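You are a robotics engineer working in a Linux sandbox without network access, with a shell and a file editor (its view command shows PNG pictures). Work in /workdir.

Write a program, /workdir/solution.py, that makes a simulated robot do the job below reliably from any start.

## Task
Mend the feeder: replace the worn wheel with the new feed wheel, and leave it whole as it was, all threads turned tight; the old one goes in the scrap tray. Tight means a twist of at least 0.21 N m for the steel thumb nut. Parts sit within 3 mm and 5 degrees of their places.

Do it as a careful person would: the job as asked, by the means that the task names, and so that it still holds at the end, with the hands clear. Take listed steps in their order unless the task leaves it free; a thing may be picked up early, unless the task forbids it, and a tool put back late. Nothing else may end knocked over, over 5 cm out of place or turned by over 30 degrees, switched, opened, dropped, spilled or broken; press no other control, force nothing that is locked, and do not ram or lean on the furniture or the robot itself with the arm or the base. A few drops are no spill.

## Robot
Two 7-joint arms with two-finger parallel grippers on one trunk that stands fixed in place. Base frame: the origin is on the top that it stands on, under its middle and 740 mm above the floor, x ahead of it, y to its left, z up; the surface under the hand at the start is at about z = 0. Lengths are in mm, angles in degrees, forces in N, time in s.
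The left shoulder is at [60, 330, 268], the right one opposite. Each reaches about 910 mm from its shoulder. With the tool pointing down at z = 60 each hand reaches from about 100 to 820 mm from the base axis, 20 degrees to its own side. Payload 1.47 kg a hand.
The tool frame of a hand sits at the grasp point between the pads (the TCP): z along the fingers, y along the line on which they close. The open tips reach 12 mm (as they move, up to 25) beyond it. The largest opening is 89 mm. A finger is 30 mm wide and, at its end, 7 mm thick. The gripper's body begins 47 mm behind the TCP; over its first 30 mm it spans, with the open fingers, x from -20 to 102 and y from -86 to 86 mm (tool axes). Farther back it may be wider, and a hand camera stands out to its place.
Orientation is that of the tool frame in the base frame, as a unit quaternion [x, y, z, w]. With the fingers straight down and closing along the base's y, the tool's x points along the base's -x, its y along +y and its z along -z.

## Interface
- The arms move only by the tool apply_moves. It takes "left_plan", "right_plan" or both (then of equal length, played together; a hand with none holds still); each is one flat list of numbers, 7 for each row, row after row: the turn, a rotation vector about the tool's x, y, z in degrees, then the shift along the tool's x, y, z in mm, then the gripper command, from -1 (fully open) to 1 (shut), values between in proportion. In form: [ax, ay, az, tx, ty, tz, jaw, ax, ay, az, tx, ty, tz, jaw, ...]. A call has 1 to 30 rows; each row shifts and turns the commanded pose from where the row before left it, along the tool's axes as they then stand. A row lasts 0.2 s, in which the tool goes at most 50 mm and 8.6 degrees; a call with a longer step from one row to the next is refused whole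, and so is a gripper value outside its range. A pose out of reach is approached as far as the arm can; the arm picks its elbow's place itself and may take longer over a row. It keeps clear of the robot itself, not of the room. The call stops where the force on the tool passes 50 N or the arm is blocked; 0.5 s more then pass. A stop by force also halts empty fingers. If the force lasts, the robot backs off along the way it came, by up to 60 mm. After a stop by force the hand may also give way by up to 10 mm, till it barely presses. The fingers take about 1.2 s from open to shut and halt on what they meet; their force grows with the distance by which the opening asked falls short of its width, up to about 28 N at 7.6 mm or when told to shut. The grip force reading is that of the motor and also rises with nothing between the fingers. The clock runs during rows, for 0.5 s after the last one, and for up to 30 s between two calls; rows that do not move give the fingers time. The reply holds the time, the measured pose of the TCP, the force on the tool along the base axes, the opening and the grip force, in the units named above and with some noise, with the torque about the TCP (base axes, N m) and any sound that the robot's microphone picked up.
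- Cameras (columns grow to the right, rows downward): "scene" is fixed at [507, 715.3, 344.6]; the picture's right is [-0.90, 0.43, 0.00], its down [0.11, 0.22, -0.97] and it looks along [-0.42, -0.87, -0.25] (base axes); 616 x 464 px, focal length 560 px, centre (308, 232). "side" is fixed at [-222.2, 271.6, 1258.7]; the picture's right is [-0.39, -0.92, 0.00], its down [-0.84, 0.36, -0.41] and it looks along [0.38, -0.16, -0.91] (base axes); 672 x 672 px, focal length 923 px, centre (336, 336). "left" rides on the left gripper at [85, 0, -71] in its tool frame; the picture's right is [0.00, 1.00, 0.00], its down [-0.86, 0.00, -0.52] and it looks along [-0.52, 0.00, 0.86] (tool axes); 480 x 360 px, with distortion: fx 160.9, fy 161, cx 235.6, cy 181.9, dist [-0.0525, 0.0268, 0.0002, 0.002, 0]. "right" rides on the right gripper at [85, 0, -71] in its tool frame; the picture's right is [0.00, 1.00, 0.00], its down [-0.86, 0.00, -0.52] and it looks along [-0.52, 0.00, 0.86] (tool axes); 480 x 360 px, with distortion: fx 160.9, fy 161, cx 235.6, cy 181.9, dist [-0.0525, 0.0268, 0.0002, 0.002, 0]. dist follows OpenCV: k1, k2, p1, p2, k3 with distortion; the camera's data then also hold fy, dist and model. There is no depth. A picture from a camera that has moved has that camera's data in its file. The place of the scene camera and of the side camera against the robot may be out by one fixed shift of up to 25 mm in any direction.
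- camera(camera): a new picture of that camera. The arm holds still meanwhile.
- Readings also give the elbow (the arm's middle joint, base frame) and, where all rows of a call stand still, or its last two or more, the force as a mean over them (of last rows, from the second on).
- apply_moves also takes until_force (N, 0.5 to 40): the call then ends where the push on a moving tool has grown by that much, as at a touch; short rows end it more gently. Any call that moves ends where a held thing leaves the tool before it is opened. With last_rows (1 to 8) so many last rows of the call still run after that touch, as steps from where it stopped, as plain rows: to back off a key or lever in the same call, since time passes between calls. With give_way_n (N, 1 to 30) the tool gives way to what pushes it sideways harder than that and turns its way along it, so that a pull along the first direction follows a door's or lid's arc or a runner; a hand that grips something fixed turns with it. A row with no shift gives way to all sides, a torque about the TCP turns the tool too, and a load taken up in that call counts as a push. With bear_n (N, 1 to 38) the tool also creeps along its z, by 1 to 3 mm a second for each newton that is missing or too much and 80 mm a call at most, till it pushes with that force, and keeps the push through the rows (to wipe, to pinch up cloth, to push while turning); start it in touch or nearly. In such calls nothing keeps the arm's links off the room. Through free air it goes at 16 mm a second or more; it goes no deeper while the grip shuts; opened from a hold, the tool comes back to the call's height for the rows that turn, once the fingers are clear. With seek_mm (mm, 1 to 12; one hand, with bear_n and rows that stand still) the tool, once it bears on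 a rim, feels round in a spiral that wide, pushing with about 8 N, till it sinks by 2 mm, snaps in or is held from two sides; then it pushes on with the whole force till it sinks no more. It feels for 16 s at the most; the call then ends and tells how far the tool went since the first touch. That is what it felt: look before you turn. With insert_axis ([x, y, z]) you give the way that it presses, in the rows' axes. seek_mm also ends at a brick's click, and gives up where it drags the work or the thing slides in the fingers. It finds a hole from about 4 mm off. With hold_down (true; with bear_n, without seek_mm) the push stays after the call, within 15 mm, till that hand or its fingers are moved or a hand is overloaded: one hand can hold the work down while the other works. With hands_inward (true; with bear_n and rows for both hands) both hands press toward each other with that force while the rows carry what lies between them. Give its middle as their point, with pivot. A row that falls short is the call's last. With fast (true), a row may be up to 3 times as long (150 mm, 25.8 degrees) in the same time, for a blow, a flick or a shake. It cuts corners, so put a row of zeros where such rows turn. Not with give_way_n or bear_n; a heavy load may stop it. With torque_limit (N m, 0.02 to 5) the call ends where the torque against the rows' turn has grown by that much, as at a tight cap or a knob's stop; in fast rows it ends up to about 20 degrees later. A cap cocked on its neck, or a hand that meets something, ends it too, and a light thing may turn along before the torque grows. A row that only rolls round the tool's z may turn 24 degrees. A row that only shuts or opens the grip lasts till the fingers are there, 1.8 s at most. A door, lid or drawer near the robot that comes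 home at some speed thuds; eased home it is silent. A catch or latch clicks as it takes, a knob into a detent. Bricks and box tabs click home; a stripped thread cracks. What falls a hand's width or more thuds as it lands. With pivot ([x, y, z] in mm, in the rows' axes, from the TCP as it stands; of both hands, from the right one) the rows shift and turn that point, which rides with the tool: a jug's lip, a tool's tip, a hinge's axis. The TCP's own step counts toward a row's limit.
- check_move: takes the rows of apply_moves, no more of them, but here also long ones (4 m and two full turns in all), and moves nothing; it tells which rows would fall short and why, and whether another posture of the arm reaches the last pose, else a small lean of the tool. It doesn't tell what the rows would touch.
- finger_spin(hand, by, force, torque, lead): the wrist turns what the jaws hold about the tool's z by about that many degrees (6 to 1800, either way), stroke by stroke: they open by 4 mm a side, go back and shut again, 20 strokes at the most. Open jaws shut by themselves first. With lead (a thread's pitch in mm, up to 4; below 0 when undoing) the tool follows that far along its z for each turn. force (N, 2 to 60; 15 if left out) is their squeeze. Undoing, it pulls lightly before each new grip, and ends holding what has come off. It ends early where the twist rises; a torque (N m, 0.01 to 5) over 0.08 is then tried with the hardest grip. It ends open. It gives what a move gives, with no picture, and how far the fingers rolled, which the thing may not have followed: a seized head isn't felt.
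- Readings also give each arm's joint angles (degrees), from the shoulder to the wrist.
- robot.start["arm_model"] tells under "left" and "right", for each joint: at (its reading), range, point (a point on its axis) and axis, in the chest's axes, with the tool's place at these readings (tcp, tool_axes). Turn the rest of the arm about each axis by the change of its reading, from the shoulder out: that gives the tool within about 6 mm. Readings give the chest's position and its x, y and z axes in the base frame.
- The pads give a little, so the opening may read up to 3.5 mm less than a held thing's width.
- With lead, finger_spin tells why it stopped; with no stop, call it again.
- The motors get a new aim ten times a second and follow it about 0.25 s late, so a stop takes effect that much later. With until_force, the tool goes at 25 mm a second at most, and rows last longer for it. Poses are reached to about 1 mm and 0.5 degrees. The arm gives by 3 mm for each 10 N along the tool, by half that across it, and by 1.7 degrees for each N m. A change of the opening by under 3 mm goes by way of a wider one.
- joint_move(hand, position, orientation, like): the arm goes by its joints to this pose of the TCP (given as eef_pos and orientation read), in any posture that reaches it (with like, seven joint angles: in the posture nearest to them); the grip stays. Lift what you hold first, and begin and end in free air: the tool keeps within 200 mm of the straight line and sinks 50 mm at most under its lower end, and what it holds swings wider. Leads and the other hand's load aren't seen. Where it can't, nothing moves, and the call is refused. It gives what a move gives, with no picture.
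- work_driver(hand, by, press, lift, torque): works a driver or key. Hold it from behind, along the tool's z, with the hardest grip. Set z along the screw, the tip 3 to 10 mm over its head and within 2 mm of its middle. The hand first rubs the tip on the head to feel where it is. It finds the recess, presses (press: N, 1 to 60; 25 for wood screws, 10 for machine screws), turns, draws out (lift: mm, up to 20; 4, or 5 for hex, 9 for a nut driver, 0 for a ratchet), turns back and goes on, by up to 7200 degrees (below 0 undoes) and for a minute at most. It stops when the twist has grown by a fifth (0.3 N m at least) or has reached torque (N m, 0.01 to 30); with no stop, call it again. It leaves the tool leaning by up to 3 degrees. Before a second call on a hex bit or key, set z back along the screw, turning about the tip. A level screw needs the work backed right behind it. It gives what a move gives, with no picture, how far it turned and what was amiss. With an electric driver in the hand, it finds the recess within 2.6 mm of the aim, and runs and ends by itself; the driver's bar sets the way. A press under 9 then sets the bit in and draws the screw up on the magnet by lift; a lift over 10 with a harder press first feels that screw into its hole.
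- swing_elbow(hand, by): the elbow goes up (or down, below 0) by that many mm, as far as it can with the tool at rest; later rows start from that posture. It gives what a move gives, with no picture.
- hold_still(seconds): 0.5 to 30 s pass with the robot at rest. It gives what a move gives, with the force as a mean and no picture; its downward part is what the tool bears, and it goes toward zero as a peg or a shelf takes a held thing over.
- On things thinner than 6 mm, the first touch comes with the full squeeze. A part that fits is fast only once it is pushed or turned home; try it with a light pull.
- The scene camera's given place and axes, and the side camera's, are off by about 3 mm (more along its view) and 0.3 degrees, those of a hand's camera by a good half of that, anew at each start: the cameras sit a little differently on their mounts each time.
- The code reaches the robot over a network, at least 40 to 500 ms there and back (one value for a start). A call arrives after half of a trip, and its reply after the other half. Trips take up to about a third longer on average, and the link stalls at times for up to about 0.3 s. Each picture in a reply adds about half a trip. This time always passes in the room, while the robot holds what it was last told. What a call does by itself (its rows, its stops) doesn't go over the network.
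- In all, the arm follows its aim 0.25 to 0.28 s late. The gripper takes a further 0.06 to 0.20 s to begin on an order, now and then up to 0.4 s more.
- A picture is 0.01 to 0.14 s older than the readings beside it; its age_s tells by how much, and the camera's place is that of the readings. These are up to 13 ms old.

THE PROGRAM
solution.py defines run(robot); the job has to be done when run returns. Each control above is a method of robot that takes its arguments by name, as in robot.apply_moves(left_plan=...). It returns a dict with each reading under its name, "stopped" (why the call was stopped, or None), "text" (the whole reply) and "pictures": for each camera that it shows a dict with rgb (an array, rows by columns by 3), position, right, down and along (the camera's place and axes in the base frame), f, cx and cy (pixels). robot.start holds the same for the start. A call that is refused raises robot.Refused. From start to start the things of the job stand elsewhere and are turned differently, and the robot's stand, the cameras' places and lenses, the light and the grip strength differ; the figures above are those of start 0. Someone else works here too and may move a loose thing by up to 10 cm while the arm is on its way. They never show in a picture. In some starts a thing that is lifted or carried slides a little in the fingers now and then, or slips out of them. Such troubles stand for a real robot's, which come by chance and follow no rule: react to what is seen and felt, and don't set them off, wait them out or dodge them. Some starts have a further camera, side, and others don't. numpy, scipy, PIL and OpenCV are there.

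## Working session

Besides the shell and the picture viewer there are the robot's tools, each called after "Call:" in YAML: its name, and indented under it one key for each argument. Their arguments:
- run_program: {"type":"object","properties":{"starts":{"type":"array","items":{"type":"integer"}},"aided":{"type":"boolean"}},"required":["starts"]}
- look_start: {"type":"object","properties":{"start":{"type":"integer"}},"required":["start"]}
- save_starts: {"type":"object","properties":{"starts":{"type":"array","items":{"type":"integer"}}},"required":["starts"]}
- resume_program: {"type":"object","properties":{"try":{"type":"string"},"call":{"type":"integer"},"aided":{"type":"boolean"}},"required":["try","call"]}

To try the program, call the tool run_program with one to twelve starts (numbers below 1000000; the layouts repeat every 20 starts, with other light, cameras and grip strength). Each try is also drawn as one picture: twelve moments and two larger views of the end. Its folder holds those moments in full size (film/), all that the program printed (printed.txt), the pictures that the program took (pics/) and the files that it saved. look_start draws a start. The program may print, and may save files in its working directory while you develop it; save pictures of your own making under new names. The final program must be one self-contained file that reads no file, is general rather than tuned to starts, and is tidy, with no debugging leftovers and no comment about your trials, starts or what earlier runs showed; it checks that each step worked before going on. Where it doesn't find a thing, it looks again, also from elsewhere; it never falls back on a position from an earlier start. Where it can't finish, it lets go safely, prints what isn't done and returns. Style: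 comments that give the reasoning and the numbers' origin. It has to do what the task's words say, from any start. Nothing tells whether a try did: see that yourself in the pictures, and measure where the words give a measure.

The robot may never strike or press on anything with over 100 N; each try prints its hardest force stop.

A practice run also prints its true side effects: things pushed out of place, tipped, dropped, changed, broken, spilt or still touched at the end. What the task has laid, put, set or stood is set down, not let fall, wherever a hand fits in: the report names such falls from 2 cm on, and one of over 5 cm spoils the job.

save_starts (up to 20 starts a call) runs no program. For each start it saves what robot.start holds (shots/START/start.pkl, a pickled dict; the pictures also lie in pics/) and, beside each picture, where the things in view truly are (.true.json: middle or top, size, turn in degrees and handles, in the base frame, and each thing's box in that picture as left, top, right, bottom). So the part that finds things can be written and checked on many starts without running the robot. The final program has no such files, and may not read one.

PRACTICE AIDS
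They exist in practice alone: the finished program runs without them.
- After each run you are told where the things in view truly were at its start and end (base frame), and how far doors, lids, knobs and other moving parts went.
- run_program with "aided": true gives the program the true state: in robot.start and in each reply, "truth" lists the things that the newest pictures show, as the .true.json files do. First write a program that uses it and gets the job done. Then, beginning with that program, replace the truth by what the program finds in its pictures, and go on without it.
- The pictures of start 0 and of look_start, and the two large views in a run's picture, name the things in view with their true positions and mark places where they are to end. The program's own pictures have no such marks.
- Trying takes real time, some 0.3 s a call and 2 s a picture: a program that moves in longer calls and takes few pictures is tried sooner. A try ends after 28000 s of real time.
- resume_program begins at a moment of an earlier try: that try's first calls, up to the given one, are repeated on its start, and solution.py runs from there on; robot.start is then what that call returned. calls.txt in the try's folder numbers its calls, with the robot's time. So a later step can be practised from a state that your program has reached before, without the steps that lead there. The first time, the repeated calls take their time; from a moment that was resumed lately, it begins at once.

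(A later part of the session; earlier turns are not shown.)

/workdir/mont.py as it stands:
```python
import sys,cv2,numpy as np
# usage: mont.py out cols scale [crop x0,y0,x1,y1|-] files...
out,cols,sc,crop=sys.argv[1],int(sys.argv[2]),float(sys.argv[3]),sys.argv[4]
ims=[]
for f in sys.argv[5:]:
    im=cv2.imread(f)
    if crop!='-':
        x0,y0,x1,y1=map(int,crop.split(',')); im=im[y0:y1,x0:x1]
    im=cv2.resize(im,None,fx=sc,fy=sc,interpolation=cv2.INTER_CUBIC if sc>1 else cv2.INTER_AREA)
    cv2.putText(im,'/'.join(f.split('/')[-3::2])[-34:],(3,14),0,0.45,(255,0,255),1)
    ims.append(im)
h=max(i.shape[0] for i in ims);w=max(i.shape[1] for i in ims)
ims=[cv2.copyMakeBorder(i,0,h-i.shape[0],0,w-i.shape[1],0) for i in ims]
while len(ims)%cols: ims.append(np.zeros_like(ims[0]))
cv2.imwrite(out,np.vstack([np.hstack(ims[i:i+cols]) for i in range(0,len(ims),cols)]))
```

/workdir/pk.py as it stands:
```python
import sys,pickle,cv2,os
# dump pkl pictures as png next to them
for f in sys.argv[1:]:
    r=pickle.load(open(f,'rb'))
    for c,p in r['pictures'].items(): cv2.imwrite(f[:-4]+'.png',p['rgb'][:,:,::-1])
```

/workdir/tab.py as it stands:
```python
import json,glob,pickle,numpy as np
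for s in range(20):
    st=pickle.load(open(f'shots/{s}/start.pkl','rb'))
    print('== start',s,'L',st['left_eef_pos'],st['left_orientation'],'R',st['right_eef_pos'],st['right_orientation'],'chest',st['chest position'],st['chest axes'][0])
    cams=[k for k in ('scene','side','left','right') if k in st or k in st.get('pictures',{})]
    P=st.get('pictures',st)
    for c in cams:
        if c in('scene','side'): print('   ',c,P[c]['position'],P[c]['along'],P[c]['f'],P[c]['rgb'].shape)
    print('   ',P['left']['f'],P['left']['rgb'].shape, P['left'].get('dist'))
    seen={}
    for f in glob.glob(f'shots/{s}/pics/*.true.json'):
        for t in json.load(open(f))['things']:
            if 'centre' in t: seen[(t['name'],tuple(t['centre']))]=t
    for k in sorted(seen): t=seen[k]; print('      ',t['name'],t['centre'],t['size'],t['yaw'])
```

```bash
cd /workdir; python3 tab.py; cat e5.py; cat e6.py; cat e7.py; cat e8.py
```

```text
== start 0 L [313.1, 234.9, 376.1] [-0.001, 1.0, 0.0, 0.0] R [389.1, -43.3, 315.9] [0.0, 1.0, 0.0, 0.0] chest [0.1, 0.1, 268.0] [1.0, 0.0004, 0.0]
    scene [507.  715.3 344.6] [-0.4201 -0.8738 -0.2451] 560.5 (464, 616, 3)
    side [-222.2  271.6 1258.7] [ 0.3814 -0.1635 -0.9098] 923.2 (672, 672, 3)
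    160.9 (360, 480, 3) [-0.0525  0.0268  0.0002  0.002   0.    ]
       brass collar [223.0, 130.0, 75.0] [22.0, 22.0, 17.0] -90.0
       feed wheel [303.0, 8.0, 9.0] [52.0, 52.0, 18.0] -126.0
       feeder cover [193.0, 130.0, 98.0] [180.0, 98.0, 27.0] -90.0
       leaflet [493.0, 121.0, 133.0] [420.0, 193.0, 265.0] -86.0
       pinch roller [223.0, 130.0, 57.0] [52.0, 52.0, 18.0] -90.0
       scrap tray [258.0, -168.0, 14.0] [130.0, 110.0, 28.0] -69.0
       steel thumb nut [162.0, 58.0, 97.0] [28.0, 28.0, 16.0] -90.0
       steel thumb nut [162.0, 202.0, 97.0] [28.0, 28.0, 16.0] -90.0
       worn wheel [170.0, 130.0, 57.0] [52.0, 52.0, 18.0] -90.0
== start 1 L [436.4, 486.6, 369.5] [0.0, 1.0, 0.0, 0.0] R [462.0, -22.0, 338.3] [0.0, 1.0, 0.0, 0.0] chest [-0.0, 0.0, 267.9] [1.0, 0.0, 0.0]
    scene [  220.9 -1038.8   438.5] [ 0.0628  0.9691 -0.2386] 637.4 (464, 616, 3)
    side [  14.9   44.6 1038.2] [ 0.3317  0.1106 -0.9369] 775.0 (672, 672, 3)
    160.9 (360, 480, 3) [-0.0525  0.0268  0.0002  0.002   0.    ]
       feed wheel [161.0, 31.0, 9.0] [52.0, 52.0, 18.0] -168.0
       feeder cover [293.0, 180.0, 98.0] [180.0, 98.0, 27.0] -90.0
       leaflet [539.0, 251.0, 133.0] [420.0, 193.0, 265.0] -81.0
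       pinch roller [323.0, 180.0, 57.0] [52.0, 52.0, 18.0] -90.0
       scrap tray [401.0, -95.0, 14.0] [130.0, 110.0, 28.0] -76.0
       steel thumb nut [262.0, 108.0, 97.0] [28.0, 28.0, 16.0] -90.0
       steel thumb nut [262.0, 252.0, 97.0] [28.0, 28.0, 16.0] -90.0
       worn wheel [270.0, 180.0, 57.0] [52.0, 52.0, 18.0] -90.0
== start 2 L [438.2, 392.0, 309.8] [0.0, 1.0, 0.0, 0.0] R [462.7, 5.9, 319.4] [0.0, 1.0, 0.0, 0.0] chest [-0.0, -0.1, 268.0] [1.0, 0.0004, 0.0]
    scene [ 265.9 -707.5  533.1] [-0.221   0.8582 -0.4633] 561.2 (464, 616, 3)
    side [-110.   -23.6 1017.4] [ 0.2909  0.0911 -0.9524] 601.1 (672, 672, 3)
    160.9 (360, 480, 3) [-0.0525  0.0268  0.0002  0.002   0.    ]
       feed wheel [151.0, -26.0, 9.0] [52.0, 52.0, 18.0] 170.0
       feeder cover [193.0, 130.0, 98.0] [180.0, 98.0, 27.0] -90.0
       leaflet [456.0, 86.0, 133.0] [420.0, 193.0, 265.0] -74.0
       pinch roller [223.0, 130.0, 57.0] [52.0, 52.0, 18.0] -90.0
       steel thumb nut [162.0, 58.0, 97.0] [28.0, 28.0, 16.0] -90.0
       steel thumb nut [162.0, 202.0, 97.0] [28.0, 28.0, 16.0] -90.0
       worn wheel [170.0, 130.0, 57.0] [52.0, 52.0, 18.0] -90.0
== start 3 L [438.2, 499.5, 375.0] [0.0, 1.0, 0.0, 0.0] R [433.7, -330.1, 357.0] [0.0, 1.0, 0.0, 0.0] chest [0.0, 0.1, 268.0] [1.0, 0.0, 0.0]
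    scene [  428.1 -1155.9   510.9] [-0.2323  0.926  -0.2975] 637.4 (464, 616, 3)
    side [-165.  -378.8  981.2] [ 0.3294  0.5156 -0.791 ] 658.8 (672, 672, 3)
    160.9 (360, 480, 3) [-0.0525  0.0268  0.0002  0.002   0.    ]
       feed wheel [136.0, -68.0, 9.0] [52.0, 52.0, 18.0] 161.0
       feeder cover [143.0, 130.0, 98.0] [180.0, 98.0, 27.0] -90.0
       pinch roller [173.0, 130.0, 57.0] [52.0, 52.0, 18.0] -90.0
       scrap tray [178.0, -239.0, 14.0] [130.0, 110.0, 28.0] -87.0
       steel thumb nut [112.0, 58.0, 97.0] [28.0, 28.0, 16.0] -90.0
       steel thumb nut [112.0, 202.0, 97.0] [28.0, 28.0, 16.0] -90.0
       worn wheel [120.0, 130.0, 57.0] [52.0, 52.0, 18.0] -90.0
== start 4 L [349.3, 303.8, 376.2] [0.0, 1.0, 0.0, 0.0] R [532.3, -33.9, 292.0] [0.0, 1.0, 0.0, 0.0] chest [-0.2, 0.0, 268.1] [1.0, 0.0, 0.0]
    scene [-672.5 -476.9  397.8] [ 0.8469  0.496  -0.1917] 637.4 (464, 616, 3)
    side [ 51.7 170.9 924.6] [ 0.3011 -0.139  -0.9434] 755.8 (672, 672, 3)
    160.9 (360, 480, 3) [-0.0525  0.0268  0.0002  0.002   0.    ]
       brass collar [270.0, 130.0, 75.0] [22.0, 22.0, 17.0] -90.0
       feed wheel [134.0, 77.0, 9.0] [52.0, 52.0, 18.0] 125.0
       feeder cover [293.0, 130.0, 98.0] [180.0, 98.0, 27.0] -90.0
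       leaflet [525.0, 117.0, 133.0] [420.0, 193.0, 265.0] -107.0
       pinch roller [323.0, 130.0, 57.0] [52.0, 52.0, 18.0] -90.0
       scrap tray [271.0, -101.0, 14.0] [130.0, 110.0, 28.0] -82.0
       steel thumb nut [262.0, 58.0, 97.0] [28.0, 28.0, 16.0] -90.0
       steel thumb nut [262.0, 202.0, 97.0] [28.0, 28.0, 16.0] -90.0
       worn wheel [270.0, 130.0, 57.0] [52.0, 52.0, 18.0] -90.0
== start 5 L [395.5, 348.9, 300.3] [0.0, 1.0, 0.0, 0.001] R [380.4, -93.0, 320.9] [0.0, 1.0, 0.0, 0.0] chest [-0.0, -0.1, 268.0] [1.0, 0.0004, 0.0]
    scene [  225.5 -1047.3   445.2] [ 0.0392  0.9663 -0.2546] 637.4 (464, 616, 3)
    side [  31.  -106.3  945.4] [ 0.2622  0.1308 -0.9561] 900.8 (672, 672, 3)
    160.9 (360, 480, 3) [-0.0525  0.0268  0.0002  0.002   0.    ]
       feed wheel [155.0, 8.0, 9.0] [52.0, 52.0, 18.0] 61.0
       feeder cover [293.0, 130.0, 98.0] [180.0, 98.0, 27.0] -90.0
       leaflet [553.0, 225.0, 133.0] [420.0, 193.0, 265.0] -75.0
       pinch roller [323.0, 130.0, 57.0] [52.0, 52.0, 18.0] -90.0
       scrap tray [321.0, -140.0, 14.0] [130.0, 110.0, 28.0] -164.0
       steel thumb nut [262.0, 58.0, 97.0] [28.0, 28.0, 16.0] -90.0
       steel thumb nut [262.0, 202.0, 97.0] [28.0, 28.0, 16.0] -90.0
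       worn wheel [270.0, 130.0, 57.0] [52.0, 52.0, 18.0] -90.0
== start 6 L [440.6, 496.7, 340.5] [0.0, 1.0, 0.0, 0.0] R [319.0, 31.5, 367.8] [0.0, 1.0, 0.0, 0.0] chest [-0.1, -0.2, 267.9] [1.0, 0.0, 0.0]
    scene [ 346.3 -698.1  433.9] [-0.1649  0.9159 -0.3659] 535.7 (464, 616, 3)
    side [ -14.6  190.1 1064.7] [ 0.1819 -0.1308 -0.9746] 750.5 (672, 672, 3)
    160.9 (360, 480, 3) [-0.0525  0.0268  0.0002  0.002   0.    ]
       feed wheel [77.0, 218.0, 9.0] [52.0, 52.0, 18.0] -60.0
       feeder cover [243.0, 180.0, 98.0] [180.0, 98.0, 27.0] -90.0
       leaflet [524.0, 127.0, 133.0] [420.0, 193.0, 265.0] -91.0
       pinch roller [273.0, 180.0, 57.0] [52.0, 52.0, 18.0] -90.0
       scrap tray [180.0, -135.0, 14.0] [130.0, 110.0, 28.0] -47.0
       steel thumb nut [212.0, 108.0, 97.0] [28.0, 28.0, 16.0] -90.0
       steel thumb nut [212.0, 252.0, 97.0] [28.0, 28.0, 16.0] -90.0
       worn wheel [220.0, 180.0, 57.0] [52.0, 52.0, 18.0] -90.0
== start 7 L [351.7, 172.6, 342.3] [-0.001, 1.0, 0.0, 0.001] R [383.8, -75.2, 292.2] [-0.002, 1.0, -0.001, 0.0] chest [0.1, 0.0, 268.0] [1.0, 0.0004, 0.0]
    scene [  450.4 -1056.1   375.7] [-0.1954  0.9623 -0.1893] 637.4 (464, 616, 3)
    side [-41.7 130.6 939.4] [ 0.3623 -0.0804 -0.9286] 913.8 (672, 672, 3)
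    160.9 (360, 480, 3) [-0.0525  0.0268  0.0002  0.002   0.    ]
       feed wheel [141.0, 39.0, 9.0] [52.0, 52.0, 18.0] -130.0
       feeder cover [293.0, 80.0, 98.0] [180.0, 98.0, 27.0] -90.0
       leaflet [533.0, 129.0, 133.0] [420.0, 193.0, 265.0] -92.0
       pinch roller [323.0, 80.0, 57.0] [52.0, 52.0, 18.0] -90.0
       scrap tray [356.0, -127.0, 14.0] [130.0, 110.0, 28.0] -93.0
       steel thumb nut [262.0, 8.0, 97.0] [28.0, 28.0, 16.0] -90.0
       steel thumb nut [262.0, 152.0, 97.0] [28.0, 28.0, 16.0] -90.0
       worn wheel [270.0, 80.0, 57.0] [52.0, 52.0, 18.0] -90.0
== start 8 L [357.6, 159.5, 365.8] [0.0, 1.0, 0.0, 0.0] R [383.7, -78.2, 364.0] [0.0, 1.0, 0.0, 0.0] chest [-0.3, -0.2, 268.2] [1.0, 0.0004, 0.0]
    scene [  282.2 -1098.5   396. ] [ 0.0106  0.9812 -0.1929] 637.4 (464, 616, 3)
    side [-65.5 145.1 918.7] [ 0.3817 -0.2705 -0.8838] 763.0 (672, 672, 3)
    160.9 (360, 480, 3) [-0.0525  0.0268  0.0002  0.002   0.    ]
       feed wheel [183.0, 1.0, 9.0] [52.0, 52.0, 18.0] -23.0
       feeder cover [343.0, 80.0, 98.0] [180.0, 98.0, 27.0] -90.0
       leaflet [595.0, 55.0, 133.0] [420.0, 193.0, 265.0] -83.0
       pinch roller [373.0, 80.0, 57.0] [52.0, 52.0, 18.0] -90.0
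       scrap tray [178.0, -112.0, 14.0] [130.0, 110.0, 28.0] 179.0
       steel thumb nut [312.0, 8.0, 97.0] [28.0, 28.0, 16.0] -90.0
       steel thumb nut [312.0, 152.0, 97.0] [28.0, 28.0, 16.0] -90.0
       worn wheel [320.0, 80.0, 57.0] [52.0, 52.0, 18.0] -90.0
== start 9 L [351.3, 536.0, 373.8] [0.0, 1.0, 0.0, 0.0] R [462.7, 4.4, 359.2] [0.0, 1.0, 0.0, 0.0] chest [0.1, 0.2, 268.1] [1.0, 0.0, 0.0]
    scene [  88.5 1006.9  359. ] [ 0.2893 -0.9426 -0.1666] 637.4 (464, 616, 3)
    side [  -8.9  169.8 1023.1] [ 0.3093 -0.105  -0.9452] 858.1 (672, 672, 3)
    160.9 (360, 480, 3) [-0.0525  0.0268  0.0002  0.002   0.    ]
       feed wheel [238.0, 79.0, 9.0] [52.0, 52.0, 18.0] 87.0
       feeder cover [293.0, 230.0, 98.0] [180.0, 98.0, 27.0] -90.0
       leaflet [535.0, 146.0, 133.0] [420.0, 193.0, 265.0] -101.0
       pinch roller [323.0, 230.0, 57.0] [52.0, 52.0, 18.0] -90.0
       steel thumb nut [262.0, 158.0, 97.0] [28.0, 28.0, 16.0] -90.0
       steel thumb nut [262.0, 302.0, 97.0] [28.0, 28.0, 16.0] -90.0
       worn wheel [270.0, 230.0, 57.0] [52.0, 52.0, 18.0] -90.0
== start 10 L [424.0, 480.5, 291.4] [0.0, 1.0, 0.0, 0.0] R [462.9, 2.1, 295.2] [0.0, 1.0, 0.0, 0.0] chest [0.1, -0.0, 267.9] [1.0, 0.0, 0.0]
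    scene [-354.5 -506.   394.1] [ 0.6538  0.6978 -0.2926] 595.3 (464, 616, 3)
    side [-111.4 -106.1 1350.6] [ 0.236   0.1173 -0.9647] 923.2 (672, 672, 3)
    160.9 (360, 480, 3) [-0.0525  0.0268  0.0002  0.002   0.    ]
       brass collar [270.0, 180.0, 75.0] [22.0, 22.0, 17.0] -90.0
       feed wheel [282.0, -15.0, 9.0] [52.0, 52.0, 18.0] 134.0
       feeder cover [293.0, 180.0, 98.0] [180.0, 98.0, 27.0] -90.0
       leaflet [533.0, 237.0, 133.0] [420.0, 193.0, 265.0] -86.0
       pinch roller [323.0, 180.0, 57.0] [52.0, 52.0, 18.0] -90.0
       steel thumb nut [262.0, 108.0, 97.0] [28.0, 28.0, 16.0] -90.0
       steel thumb nut [262.0, 252.0, 97.0] [28.0, 28.0, 16.0] -90.0
       worn wheel [270.0, 180.0, 57.0] [52.0, 52.0, 18.0] -90.0
== start 11 L [342.5, 189.8, 365.2] [0.0, 1.0, 0.0, 0.0] R [379.7, -96.1, 308.3] [0.0, 1.0, 0.0, 0.0] chest [-0.0, -0.1, 268.0] [1.0, 0.0004, 0.0]
    scene [  335.4 -1094.9   377. ] [-0.0476  0.9818 -0.1839] 637.4 (464, 616, 3)
    side [  4.6 -91.5 892.5] [ 0.3656  0.0896 -0.9264] 899.7 (672, 672, 3)
    160.9 (360, 480, 3) [-0.0525  0.0268  0.0002  0.002   0.    ]
       feed wheel [116.0, -38.0, 9.0] [52.0, 52.0, 18.0] 42.0
       feeder cover [343.0, 80.0, 98.0] [180.0, 98.0, 27.0] -90.0
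       leaflet [596.0, -81.0, 133.0] [420.0, 193.0, 265.0] -97.0
       pinch roller [373.0, 80.0, 57.0] [52.0, 52.0, 18.0] -90.0
       scrap tray [325.0, -136.0, 14.0] [130.0, 110.0, 28.0] 166.0
       steel thumb nut [312.0, 8.0, 97.0] [28.0, 28.0, 16.0] -90.0
       steel thumb nut [312.0, 152.0, 97.0] [28.0, 28.0, 16.0] -90.0
       worn wheel [320.0, 80.0, 57.0] [52.0, 52.0, 18.0] -90.0
== start 12 L [387.6, 489.4, 378.2] [0.0, 1.0, 0.0, 0.0] R [462.7, -11.6, 311.9] [0.0, 1.0, 0.0, 0.0] chest [0.1, 0.1, 268.0] [1.0, 0.0, 0.0]
    scene [  461.3 -1461.4   551. ] [-0.1346  0.9576 -0.2547] 637.4 (464, 616, 3)
    side [ -42.7   42.9 1041.7] [ 0.3009 -0.02   -0.9534] 872.5 (672, 672, 3)
    160.9 (360, 480, 3) [-0.0525  0.0268  0.0002  0.002   0.    ]
       feed wheel [236.0, -18.0, 9.0] [52.0, 52.0, 18.0] 19.0
       feeder cover [243.0, 180.0, 98.0] [180.0, 98.0, 27.0] -90.0
       leaflet [562.0, 158.0, 133.0] [420.0, 193.0, 265.0] -89.0
       pinch roller [273.0, 180.0, 57.0] [52.0, 52.0, 18.0] -90.0
       scrap tray [253.0, -194.0, 14.0] [130.0, 110.0, 28.0] -68.0
       steel thumb nut [212.0, 108.0, 97.0] [28.0, 28.0, 16.0] -90.0
       steel thumb nut [212.0, 252.0, 97.0] [28.0, 28.0, 16.0] -90.0
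       worn wheel [220.0, 180.0, 57.0] [52.0, 52.0, 18.0] -90.0
== start 13 L [392.6, 346.0, 393.3] [-0.001, 1.0, 0.0, 0.0] R [549.7, -330.3, 357.1] [0.001, 1.0, 0.0, 0.001] chest [0.1, -0.1, 268.0] [1.0, 0.0, 0.0]
    scene [ 383.7 -889.4  379. ] [-0.2146  0.9458 -0.2438] 637.4 (464, 616, 3)
    side [-162.2 -509.6  886.6] [ 0.3121  0.6158 -0.7235] 738.9 (672, 672, 3)
    160.9 (360, 480, 3) [-0.0525  0.0268  0.0002  0.002   0.    ]
       feed wheel [58.0, 237.0, 9.0] [52.0, 52.0, 18.0] -20.0
       feeder cover [193.0, 130.0, 98.0] [180.0, 98.0, 27.0] -90.0
       leaflet [425.0, 129.0, 133.0] [420.0, 193.0, 265.0] -94.0
       pinch roller [223.0, 130.0, 57.0] [52.0, 52.0, 18.0] -90.0
       steel thumb nut [162.0, 58.0, 97.0] [28.0, 28.0, 16.0] -90.0
       steel thumb nut [162.0, 202.0, 97.0] [28.0, 28.0, 16.0] -90.0
       worn wheel [170.0, 130.0, 57.0] [52.0, 52.0, 18.0] -90.0
== start 14 L [372.9, 521.0, 316.7] [0.0, 1.0, 0.0, 0.0] R [388.6, 47.3, 308.6] [0.0, 1.0, 0.0, 0.0] chest [-0.0, 0.4, 268.0] [1.0, 0.0004, 0.0]
    scene [-76.9 923.  437.6] [ 0.4222 -0.8618 -0.281 ] 637.4 (464, 616, 3)
    side [-93.8 126.3 954.2] [ 0.3765  0.0239 -0.9261] 923.2 (672, 672, 3)
    160.9 (360, 480, 3) [-0.0525  0.0268  0.0002  0.002   0.    ]
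       feed wheel [395.0, 3.0, 9.0] [52.0, 52.0, 18.0] -62.0
       feeder cover [293.0, 230.0, 98.0] [180.0, 98.0, 27.0] -90.0
       leaflet [531.0, 273.0, 133.0] [420.0, 193.0, 265.0] -88.0
       scrap tray [250.0, -53.0, 14.0] [130.0, 110.0, 28.0] -97.0
       steel thumb nut [262.0, 158.0, 97.0] [28.0, 28.0, 16.0] -90.0
       steel thumb nut [262.0, 302.0, 97.0] [28.0, 28.0, 16.0] -90.0
       worn wheel [270.0, 230.0, 57.0] [52.0, 52.0, 18.0] -90.0
== start 15 L [508.2, 412.5, 297.1] [0.0, 1.0, 0.0, 0.0] R [388.6, -47.8, 302.9] [0.0, 1.0, 0.0, 0.0] chest [0.0, 0.2, 268.0] [1.0, 0.0004, 0.0]
    scene [ 303.5 -716.9  551.9] [-0.0761  0.8646 -0.4967] 527.0 (464, 616, 3)
    side [ -39.3   98.2 1033.8] [ 0.2674 -0.0706 -0.961 ] 923.2 (672, 672, 3)
    160.9 (360, 480, 3) [-0.0525  0.0268  0.0002  0.002   0.    ]
       feed wheel [324.0, -79.0, 9.0] [52.0, 52.0, 18.0] -161.0
       feeder cover [293.0, 130.0, 98.0] [180.0, 98.0, 27.0] -90.0
       leaflet [519.0, 61.0, 133.0] [420.0, 193.0, 265.0] -105.0
       pinch roller [323.0, 130.0, 57.0] [52.0, 52.0, 18.0] -90.0
       scrap tray [189.0, -177.0, 14.0] [130.0, 110.0, 28.0] 35.0
       steel thumb nut [262.0, 58.0, 97.0] [28.0, 28.0, 16.0] -90.0
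       steel thumb nut [262.0, 202.0, 97.0] [28.0, 28.0, 16.0] -90.0
       worn wheel [270.0, 130.0, 57.0] [52.0, 52.0, 18.0] -90.0
== start 16 L [400.2, 354.0, 325.1] [-0.001, 1.0, 0.001, 0.001] R [390.2, -31.6, 329.5] [0.0, 1.0, 0.0, 0.0] chest [0.0, 0.1, 267.9] [1.0, 0.0004, 0.0]
    scene [ 629.7 -589.5  383.1] [-0.4853  0.8154 -0.3157] 525.1 (464, 616, 3)
    side [ 52.3 123.4 952.8] [ 0.2375 -0.0794 -0.9681] 769.1 (672, 672, 3)
    160.9 (360, 480, 3) [-0.0525  0.0268  0.0002  0.002   0.    ]
       feed wheel [190.0, 53.0, 9.0] [52.0, 52.0, 18.0] 98.0
       feeder cover [343.0, 180.0, 98.0] [180.0, 98.0, 27.0] -90.0
       leaflet [583.0, 133.0, 133.0] [420.0, 193.0, 265.0] -91.0
       pinch roller [373.0, 180.0, 57.0] [52.0, 52.0, 18.0] -90.0
       scrap tray [296.0, -136.0, 14.0] [130.0, 110.0, 28.0] -95.0
       steel thumb nut [312.0, 108.0, 97.0] [28.0, 28.0, 16.0] -90.0
       steel thumb nut [312.0, 252.0, 97.0] [28.0, 28.0, 16.0] -90.0
       worn wheel [320.0, 180.0, 57.0] [52.0, 52.0, 18.0] -90.0
== start 17 L [361.4, 289.1, 349.3] [0.0, 1.0, 0.0, 0.0] R [461.8, -31.4, 313.1] [0.0, 1.0, 0.0, 0.0] chest [0.0, 0.0, 268.1] [1.0, 0.0, 0.0]
    scene [-420.4 -382.   511. ] [ 0.7634  0.5053 -0.4024] 608.8 (464, 616, 3)
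    side [  38.6  -53.1 1029.4] [ 0.2172  0.1524 -0.9642] 644.8 (672, 672, 3)
    160.9 (360, 480, 3) [-0.0525  0.0268  0.0002  0.002   0.    ]
       brass collar [320.0, 130.0, 75.0] [22.0, 22.0, 17.0] -90.0
       feed wheel [173.0, 125.0, 9.0] [52.0, 52.0, 18.0] -156.0
       feeder cover [343.0, 130.0, 98.0] [180.0, 98.0, 27.0] -90.0
       leaflet [613.0, 191.0, 133.0] [420.0, 193.0, 265.0] -98.0
       pinch roller [373.0, 130.0, 57.0] [52.0, 52.0, 18.0] -90.0
       scrap tray [148.0, -72.0, 14.0] [130.0, 110.0, 28.0] -163.0
       steel thumb nut [312.0, 58.0, 97.0] [28.0, 28.0, 16.0] -90.0
       steel thumb nut [312.0, 202.0, 97.0] [28.0, 28.0, 16.0] -90.0
       worn wheel [320.0, 130.0, 57.0] [52.0, 52.0, 18.0] -90.0
== start 18 L [373.7, 272.3, 295.4] [0.0, 1.0, 0.0, 0.0] R [391.6, 3.3, 384.3] [0.0, 1.0, 0.0, 0.0] chest [0.1, 0.1, 267.9] [1.0, 0.0, 0.0]
    scene [ 93.1 791.  471.5] [ 0.374  -0.8569 -0.3548] 637.4 (464, 616, 3)
    side [-12.9 -31.4 989.5] [ 0.2911  0.1155 -0.9497] 740.3 (672, 672, 3)
    160.9 (360, 480, 3) [-0.0525  0.0268  0.0002  0.002   0.    ]
       feed wheel [326.0, 12.0, 9.0] [52.0, 52.0, 18.0] 127.0
       feeder cover [343.0, 180.0, 98.0] [180.0, 98.0, 27.0] -90.0
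       leaflet [576.0, 100.0, 133.0] [420.0, 193.0, 265.0] -108.0
       steel thumb nut [312.0, 108.0, 97.0] [28.0, 28.0, 16.0] -90.0
       steel thumb nut [312.0, 252.0, 97.0] [28.0, 28.0, 16.0] -90.0
       worn wheel [320.0, 180.0, 57.0] [52.0, 52.0, 18.0] -90.0
== start 19 L [393.3, 507.3, 299.8] [0.0, 1.0, 0.0, 0.0] R [463.0, 5.2, 302.1] [0.0, 1.0, 0.0, 0.0] chest [0.1, 0.1, 267.9] [1.0, 0.0, 0.0]
    scene [-667.2 -611.5  472.7] [ 0.7429  0.6214 -0.2489] 637.4 (464, 616, 3)
    side [-82.9 108.3 997.3] [ 0.3554 -0.0671 -0.9323] 881.6 (672, 672, 3)
    160.9 (360, 480, 3) [-0.0525  0.0268  0.0002  0.002   0.    ]
       brass collar [220.0, 180.0, 75.0] [22.0, 22.0, 17.0] -90.0
       feed wheel [162.0, -11.0, 9.0] [52.0, 52.0, 18.0] 81.0
       feeder cover [243.0, 180.0, 98.0] [180.0, 98.0, 27.0] -90.0
       leaflet [493.0, 49.0, 133.0] [420.0, 193.0, 265.0] -104.0
       pinch roller [273.0, 180.0, 57.0] [52.0, 52.0, 18.0] -90.0
       scrap tray [263.0, -133.0, 14.0] [130.0, 110.0, 28.0] -101.0
       steel thumb nut [212.0, 108.0, 97.0] [28.0, 28.0, 16.0] -90.0
       steel thumb nut [212.0, 252.0, 97.0] [28.0, 28.0, 16.0] -90.0
       worn wheel [220.0, 180.0, 57.0] [52.0, 52.0, 18.0] -90.0
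def run(robot):
    L=A(robot,'left');R=A(robot,'right')
    R.go([389,-300,330],180)
    c=find(robot.start,'feeder cover')[0]
    L.jm([c[0],c[1],300],-90)
    for k,dy in enumerate((-72,72)):
        n=c+[-31,dy,0]
        az=L.az(n)
        L.go([n[0],n[1],150],az-120,w=38)
        L.fine([n[0],n[1],118],az-120)
        for i in range(14):
            L.grip(0,None)
            L.do(roll(L,-240,1.),'turn')
            if i>=8:
                L.dz(1.5,tag='pull')
                if L.F[2]>-2: break
                L.dz(-1.5,tag=None)
            L.do([[0]*6+[jaw_for(36)]]+roll(L,240,jaw=jaw_for(36)))
        L.dz(30)
        tr(L.pic('n%d'%k),'nut')
        setdown(L,(320,420+70*k),29,-90,45)
        tr(L.pic('m%d'%k),'nut')
    L.go([c[0],c[1],160],-90,w=30)
    L.pic('c0')
    L.fine([c[0],c[1],117],-90)
    L.grip(0); L.pic('c1')
    for i in range(4): L.dz(4,2,'lift')
    L.go([c[0],c[1],170],-90)
    tr(L.pic('c2'),'cover','collar')
    L.pic('c3','scene')
    setdown(L,(230,560),33,-90,30)
    tr(L.pic('c4'),'cover','collar')
    L.go([c[0],c[1],170],-90,w=89)
    tr(L.pic('o0'),'collar','worn')
    L.go([c[0]-23,c[1],130],180)
    L.pic('o1')
    L.go([c[0]+60,c[1],130],180)
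    L.pic('o2')
    L.pic('o3','scene');L.pic('o4','side')
def run(robot):
    L=A(robot,'left');R=A(robot,'right')
    c=np.array([220.,180.])
    L.go([*c,125],180,w=36)
    L.fine([*c,95],180)
    L.pic('a0')
    L.grip(0); L.pic('a1')
    for i in range(3): L.dz(8,4,'lift')
    L.dz(20)
    tr(L.pic('a2'),'collar')
    setdown(L,(380,420),29,-90,40)
    tr(L.pic('a3'),'collar')
    L.go([*c,170],180,w=64)
    L.go([c[0]+60,c[1],130],180); L.pic('a4')
    L.go([*c,120],180)
    L.fine([*c,73],180)
    L.pic('b0')
    L.grip(0); L.pic('b1')
    for i in range(5): L.dz(8,4,'lift')
    L.dz(30)
    tr(L.pic('b2'),'worn')
    setdown(L,(253,-194),30,-90,66)
    tr(L.pic('b3'),'worn')
    L.go([236,-18,170],-90)
    L.go([236,-18+70,50],-90);L.pic('w0')
    L.go([236,-18,60],-90);L.pic('w1')
    L.go([236,-18,170],-90)
    L.go([c[0]+85,c[1],170],180,w=89)
    L.go([c[0]+85,c[1],115],180); L.pic('s0')
    L.go([c[0]+40,c[1],110],180); L.pic('s1')
    L.go([c[0],c[1],100],180); L.pic('s2')
    L.go([c[0],c[1],140],180)
    L.go([c[0]+10,c[1],110],180,pitch=30); L.pic('s3')
    L.go([c[0],c[1],170],180)
    L.pic('s4','scene');L.pic('s5','side')
def pick(L,xy,z,psi,w):
    L.go([L.p[0],L.p[1],170],L.psi,tag=None)
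    L.go([*xy,170],psi,w=w,tag=None)
    L.go([*xy,z+25],psi,tag=None)
    L.fine([*xy,z],psi)
    L.grip(0)
    L.go([*xy,170],psi,tag=None)
def run(robot):
    L=A(robot,'left');R=A(robot,'right')
    c=np.array([220.,180.])
    pick(L,(236,-18),26,-71,70)
    L.go([*c,170],180); tr(L.pic('a0'),'feed wheel')
    for off,dp in (((0,0),0),((1,0),0),((0,1),0),((0,0),4),((0,0),8),((-1.5,0),0),((0,0),0)):
        print('--- wheel',off,dp)
        L.go([*(c+off),125],180+dp,tag=None)
        L.fine([*(c+off),118],180+dp)
        L.dz(-46,3,'down',until_force=6)
        tr(L.pic('a1'),'feed wheel')
        if (off,dp)==((0,0),0) and L.last['time_s']>robot.start['time_s']+60: break
        L.dz(120-L.p[2],10,None)
    L.grip(64); L.dz(80)
    tr(L.pic('a2'),'feed wheel')
    pick(L,(381,419),29,-90,40)
    L.go([*c,170],180); tr(L.pic('b0'),'collar')
    for i,off in enumerate(((0,0),(.8,0),(0,.8),(-1.5,0),(0,0))):
        print('--- collar',off)
        L.go([*(c+off),130],180,tag=None)
        L.fine([*(c+off),122],180)
        L.dz(-30,3,'down',until_force=4)
        tr(L.pic('b1'),'collar')
        if i==4: break
        L.dz(125-L.p[2],10,None)
    L.grip(36); L.dz(60)
    pick(L,(231.5,559),33,-90,30)
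    t=c+[26.5,0]
    L.go([*t,170],-90); tr(L.pic('c0'),'cover')
    for i,off in enumerate(((0,0),(1,0),(0,1),(0,-2),(0,0))):
        print('--- cover',off)
        L.go([*(t+off),142],-90,tag=None)
        L.fine([*(t+off),134],-90)
        L.dz(-20,2,'down',until_force=6)
        tr(L.pic('c1'),'cover')
        if i==4: break
        L.dz(138-L.p[2],5,None)
    L.grip(30); L.dz(50)
    tr(L.pic('c2'),'cover')
def run(robot):
    L=A(robot,'left');R=A(robot,'right')
    n=np.array([212.,108.]); az=L.az(n)
    L.go([*n,140],az+120,tag=None)
    L.fine([*n,133],az+120)
    L.dz(-14,1,'down',until_force=2.5)
    tr(L.pic('p1'),'nut')
    z=L.p[2]
    for i in range(16):
        if i: L.grip(0,None)
        L.do(roll(L,240,1.),'turn',torque_limit=0.15)
        if L.last['stopped'] and i>3: break
        if i<1:
            L.dz(1.5,tag='pull'); L.dz(-1.5,tag=None);tr(L.pic('p1'),'nut')
        L.grip(36,None); z-=.667
        L.go([*n,z],az+120,tag=None) if 0 else L.do(roll(L,-240)+[[0,0,0,*(frame(az+120).T@(np.array([*n,z])-L.p)),L.jaw]])
    tr(L.pic('q'),'nut')
    L.grip(36,None)
    L.fine([*n,118],az+60)
    L.grip(0)
    for i in range(22):
        L.do(roll(L,3)+[[0]*6+[1]]*4,'tight')
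        if i%3==2: tr(L.pic('q'),'nut')
        if abs(L.T[2])>0.6: break
    print(L.last['text'].split('chest axes')[1], L.last.keys())
    L.grip(36);L.grip(0)
    for i in range(12):
        L.do(roll(L,-3)+[[0]*6+[1]]*4,'loose')
        if i%2==1: tr(L.pic('q'),'nut')
    L.grip(36)
    L.dz(40)
```

```bash
cd /workdir; ls runs runs/006_start12 runs/007_start12 runs/002_start0| head -150; python3 mont.py v/a.png 3 1 - runs/002_start0/p?.png; python3 mont.py v/b.png 3 1 - runs/007_start12/{a0,a1,a3,a4,b0,b3,w0,w1,s0,s1,s2,s3}.png
```

```text
runs:
002_start0
003_start0
004_start12
005_start0
006_start12
007_start12
008_start12
009_start12
010_start12
011_start13

runs/002_start0:
calls.txt
film
film.png
p0.pkl
p1.pkl
p2.pkl
p3.pkl
p4.pkl
p5.pkl
p6.pkl
pics
printed.txt
solution.py

runs/006_start12:
c0.pkl
c0.png
c1.pkl
c1.png
c2.pkl
c2.png
c3.pkl
c3.png
c4.pkl
c4.png
calls.txt
film
film.png
m0.pkl
m0.png
m1.pkl
m1.png
n0.pkl
n0.png
n1.pkl
n1.png
o0.pkl
o0.png
o1.pkl
o1.png
o2.pkl
o2.png
o3.pkl
o3.png
o4.pkl
o4.png
pics
printed.txt
solution.py

runs/007_start12:
a0.pkl
a0.png
a1.pkl
a1.png
a2.pkl
a2.png
a3.pkl
a3.png
a4.pkl
a4.png
b0.pkl
b0.png
b1.pkl
b1.png
b2.pkl
b2.png
b3.pkl
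b3.png
calls.txt
film
film.png
pics
printed.txt
s0.pkl
s0.png
s1.pkl
s1.png
s2.pkl
s2.png
s3.pkl
s3.png
s4.pkl
s4.png
s5.pkl
s5.png
solution.py
w0.pkl
w0.png
w1.pkl
w1.png[ WARN:0@0.010] global loadsave.cpp:275 findDecoder imread_('runs/002_start0/p?.png'): can't open/read file: check file path/integrity
Traceback (most recent call last):
  File "/workdir/mont.py", line 9, in <module>
    im=cv2.resize(im,None,fx=sc,fy=sc,interpolation=cv2.INTER_CUBIC if sc>1 else cv2.INTER_AREA)
cv2.error: OpenCV(4.12.0) /io/opencv/modules/imgproc/src/resize.cpp:4208: error: (-215:Assertion failed) !ssize.empty() in function 'resize'
```

```bash
cd /workdir; python3 pk.py runs/002_start0/*.pkl; python3 mont.py v/a.png 3 1 - runs/002_start0/p?.png
```

```text
(no output)
```

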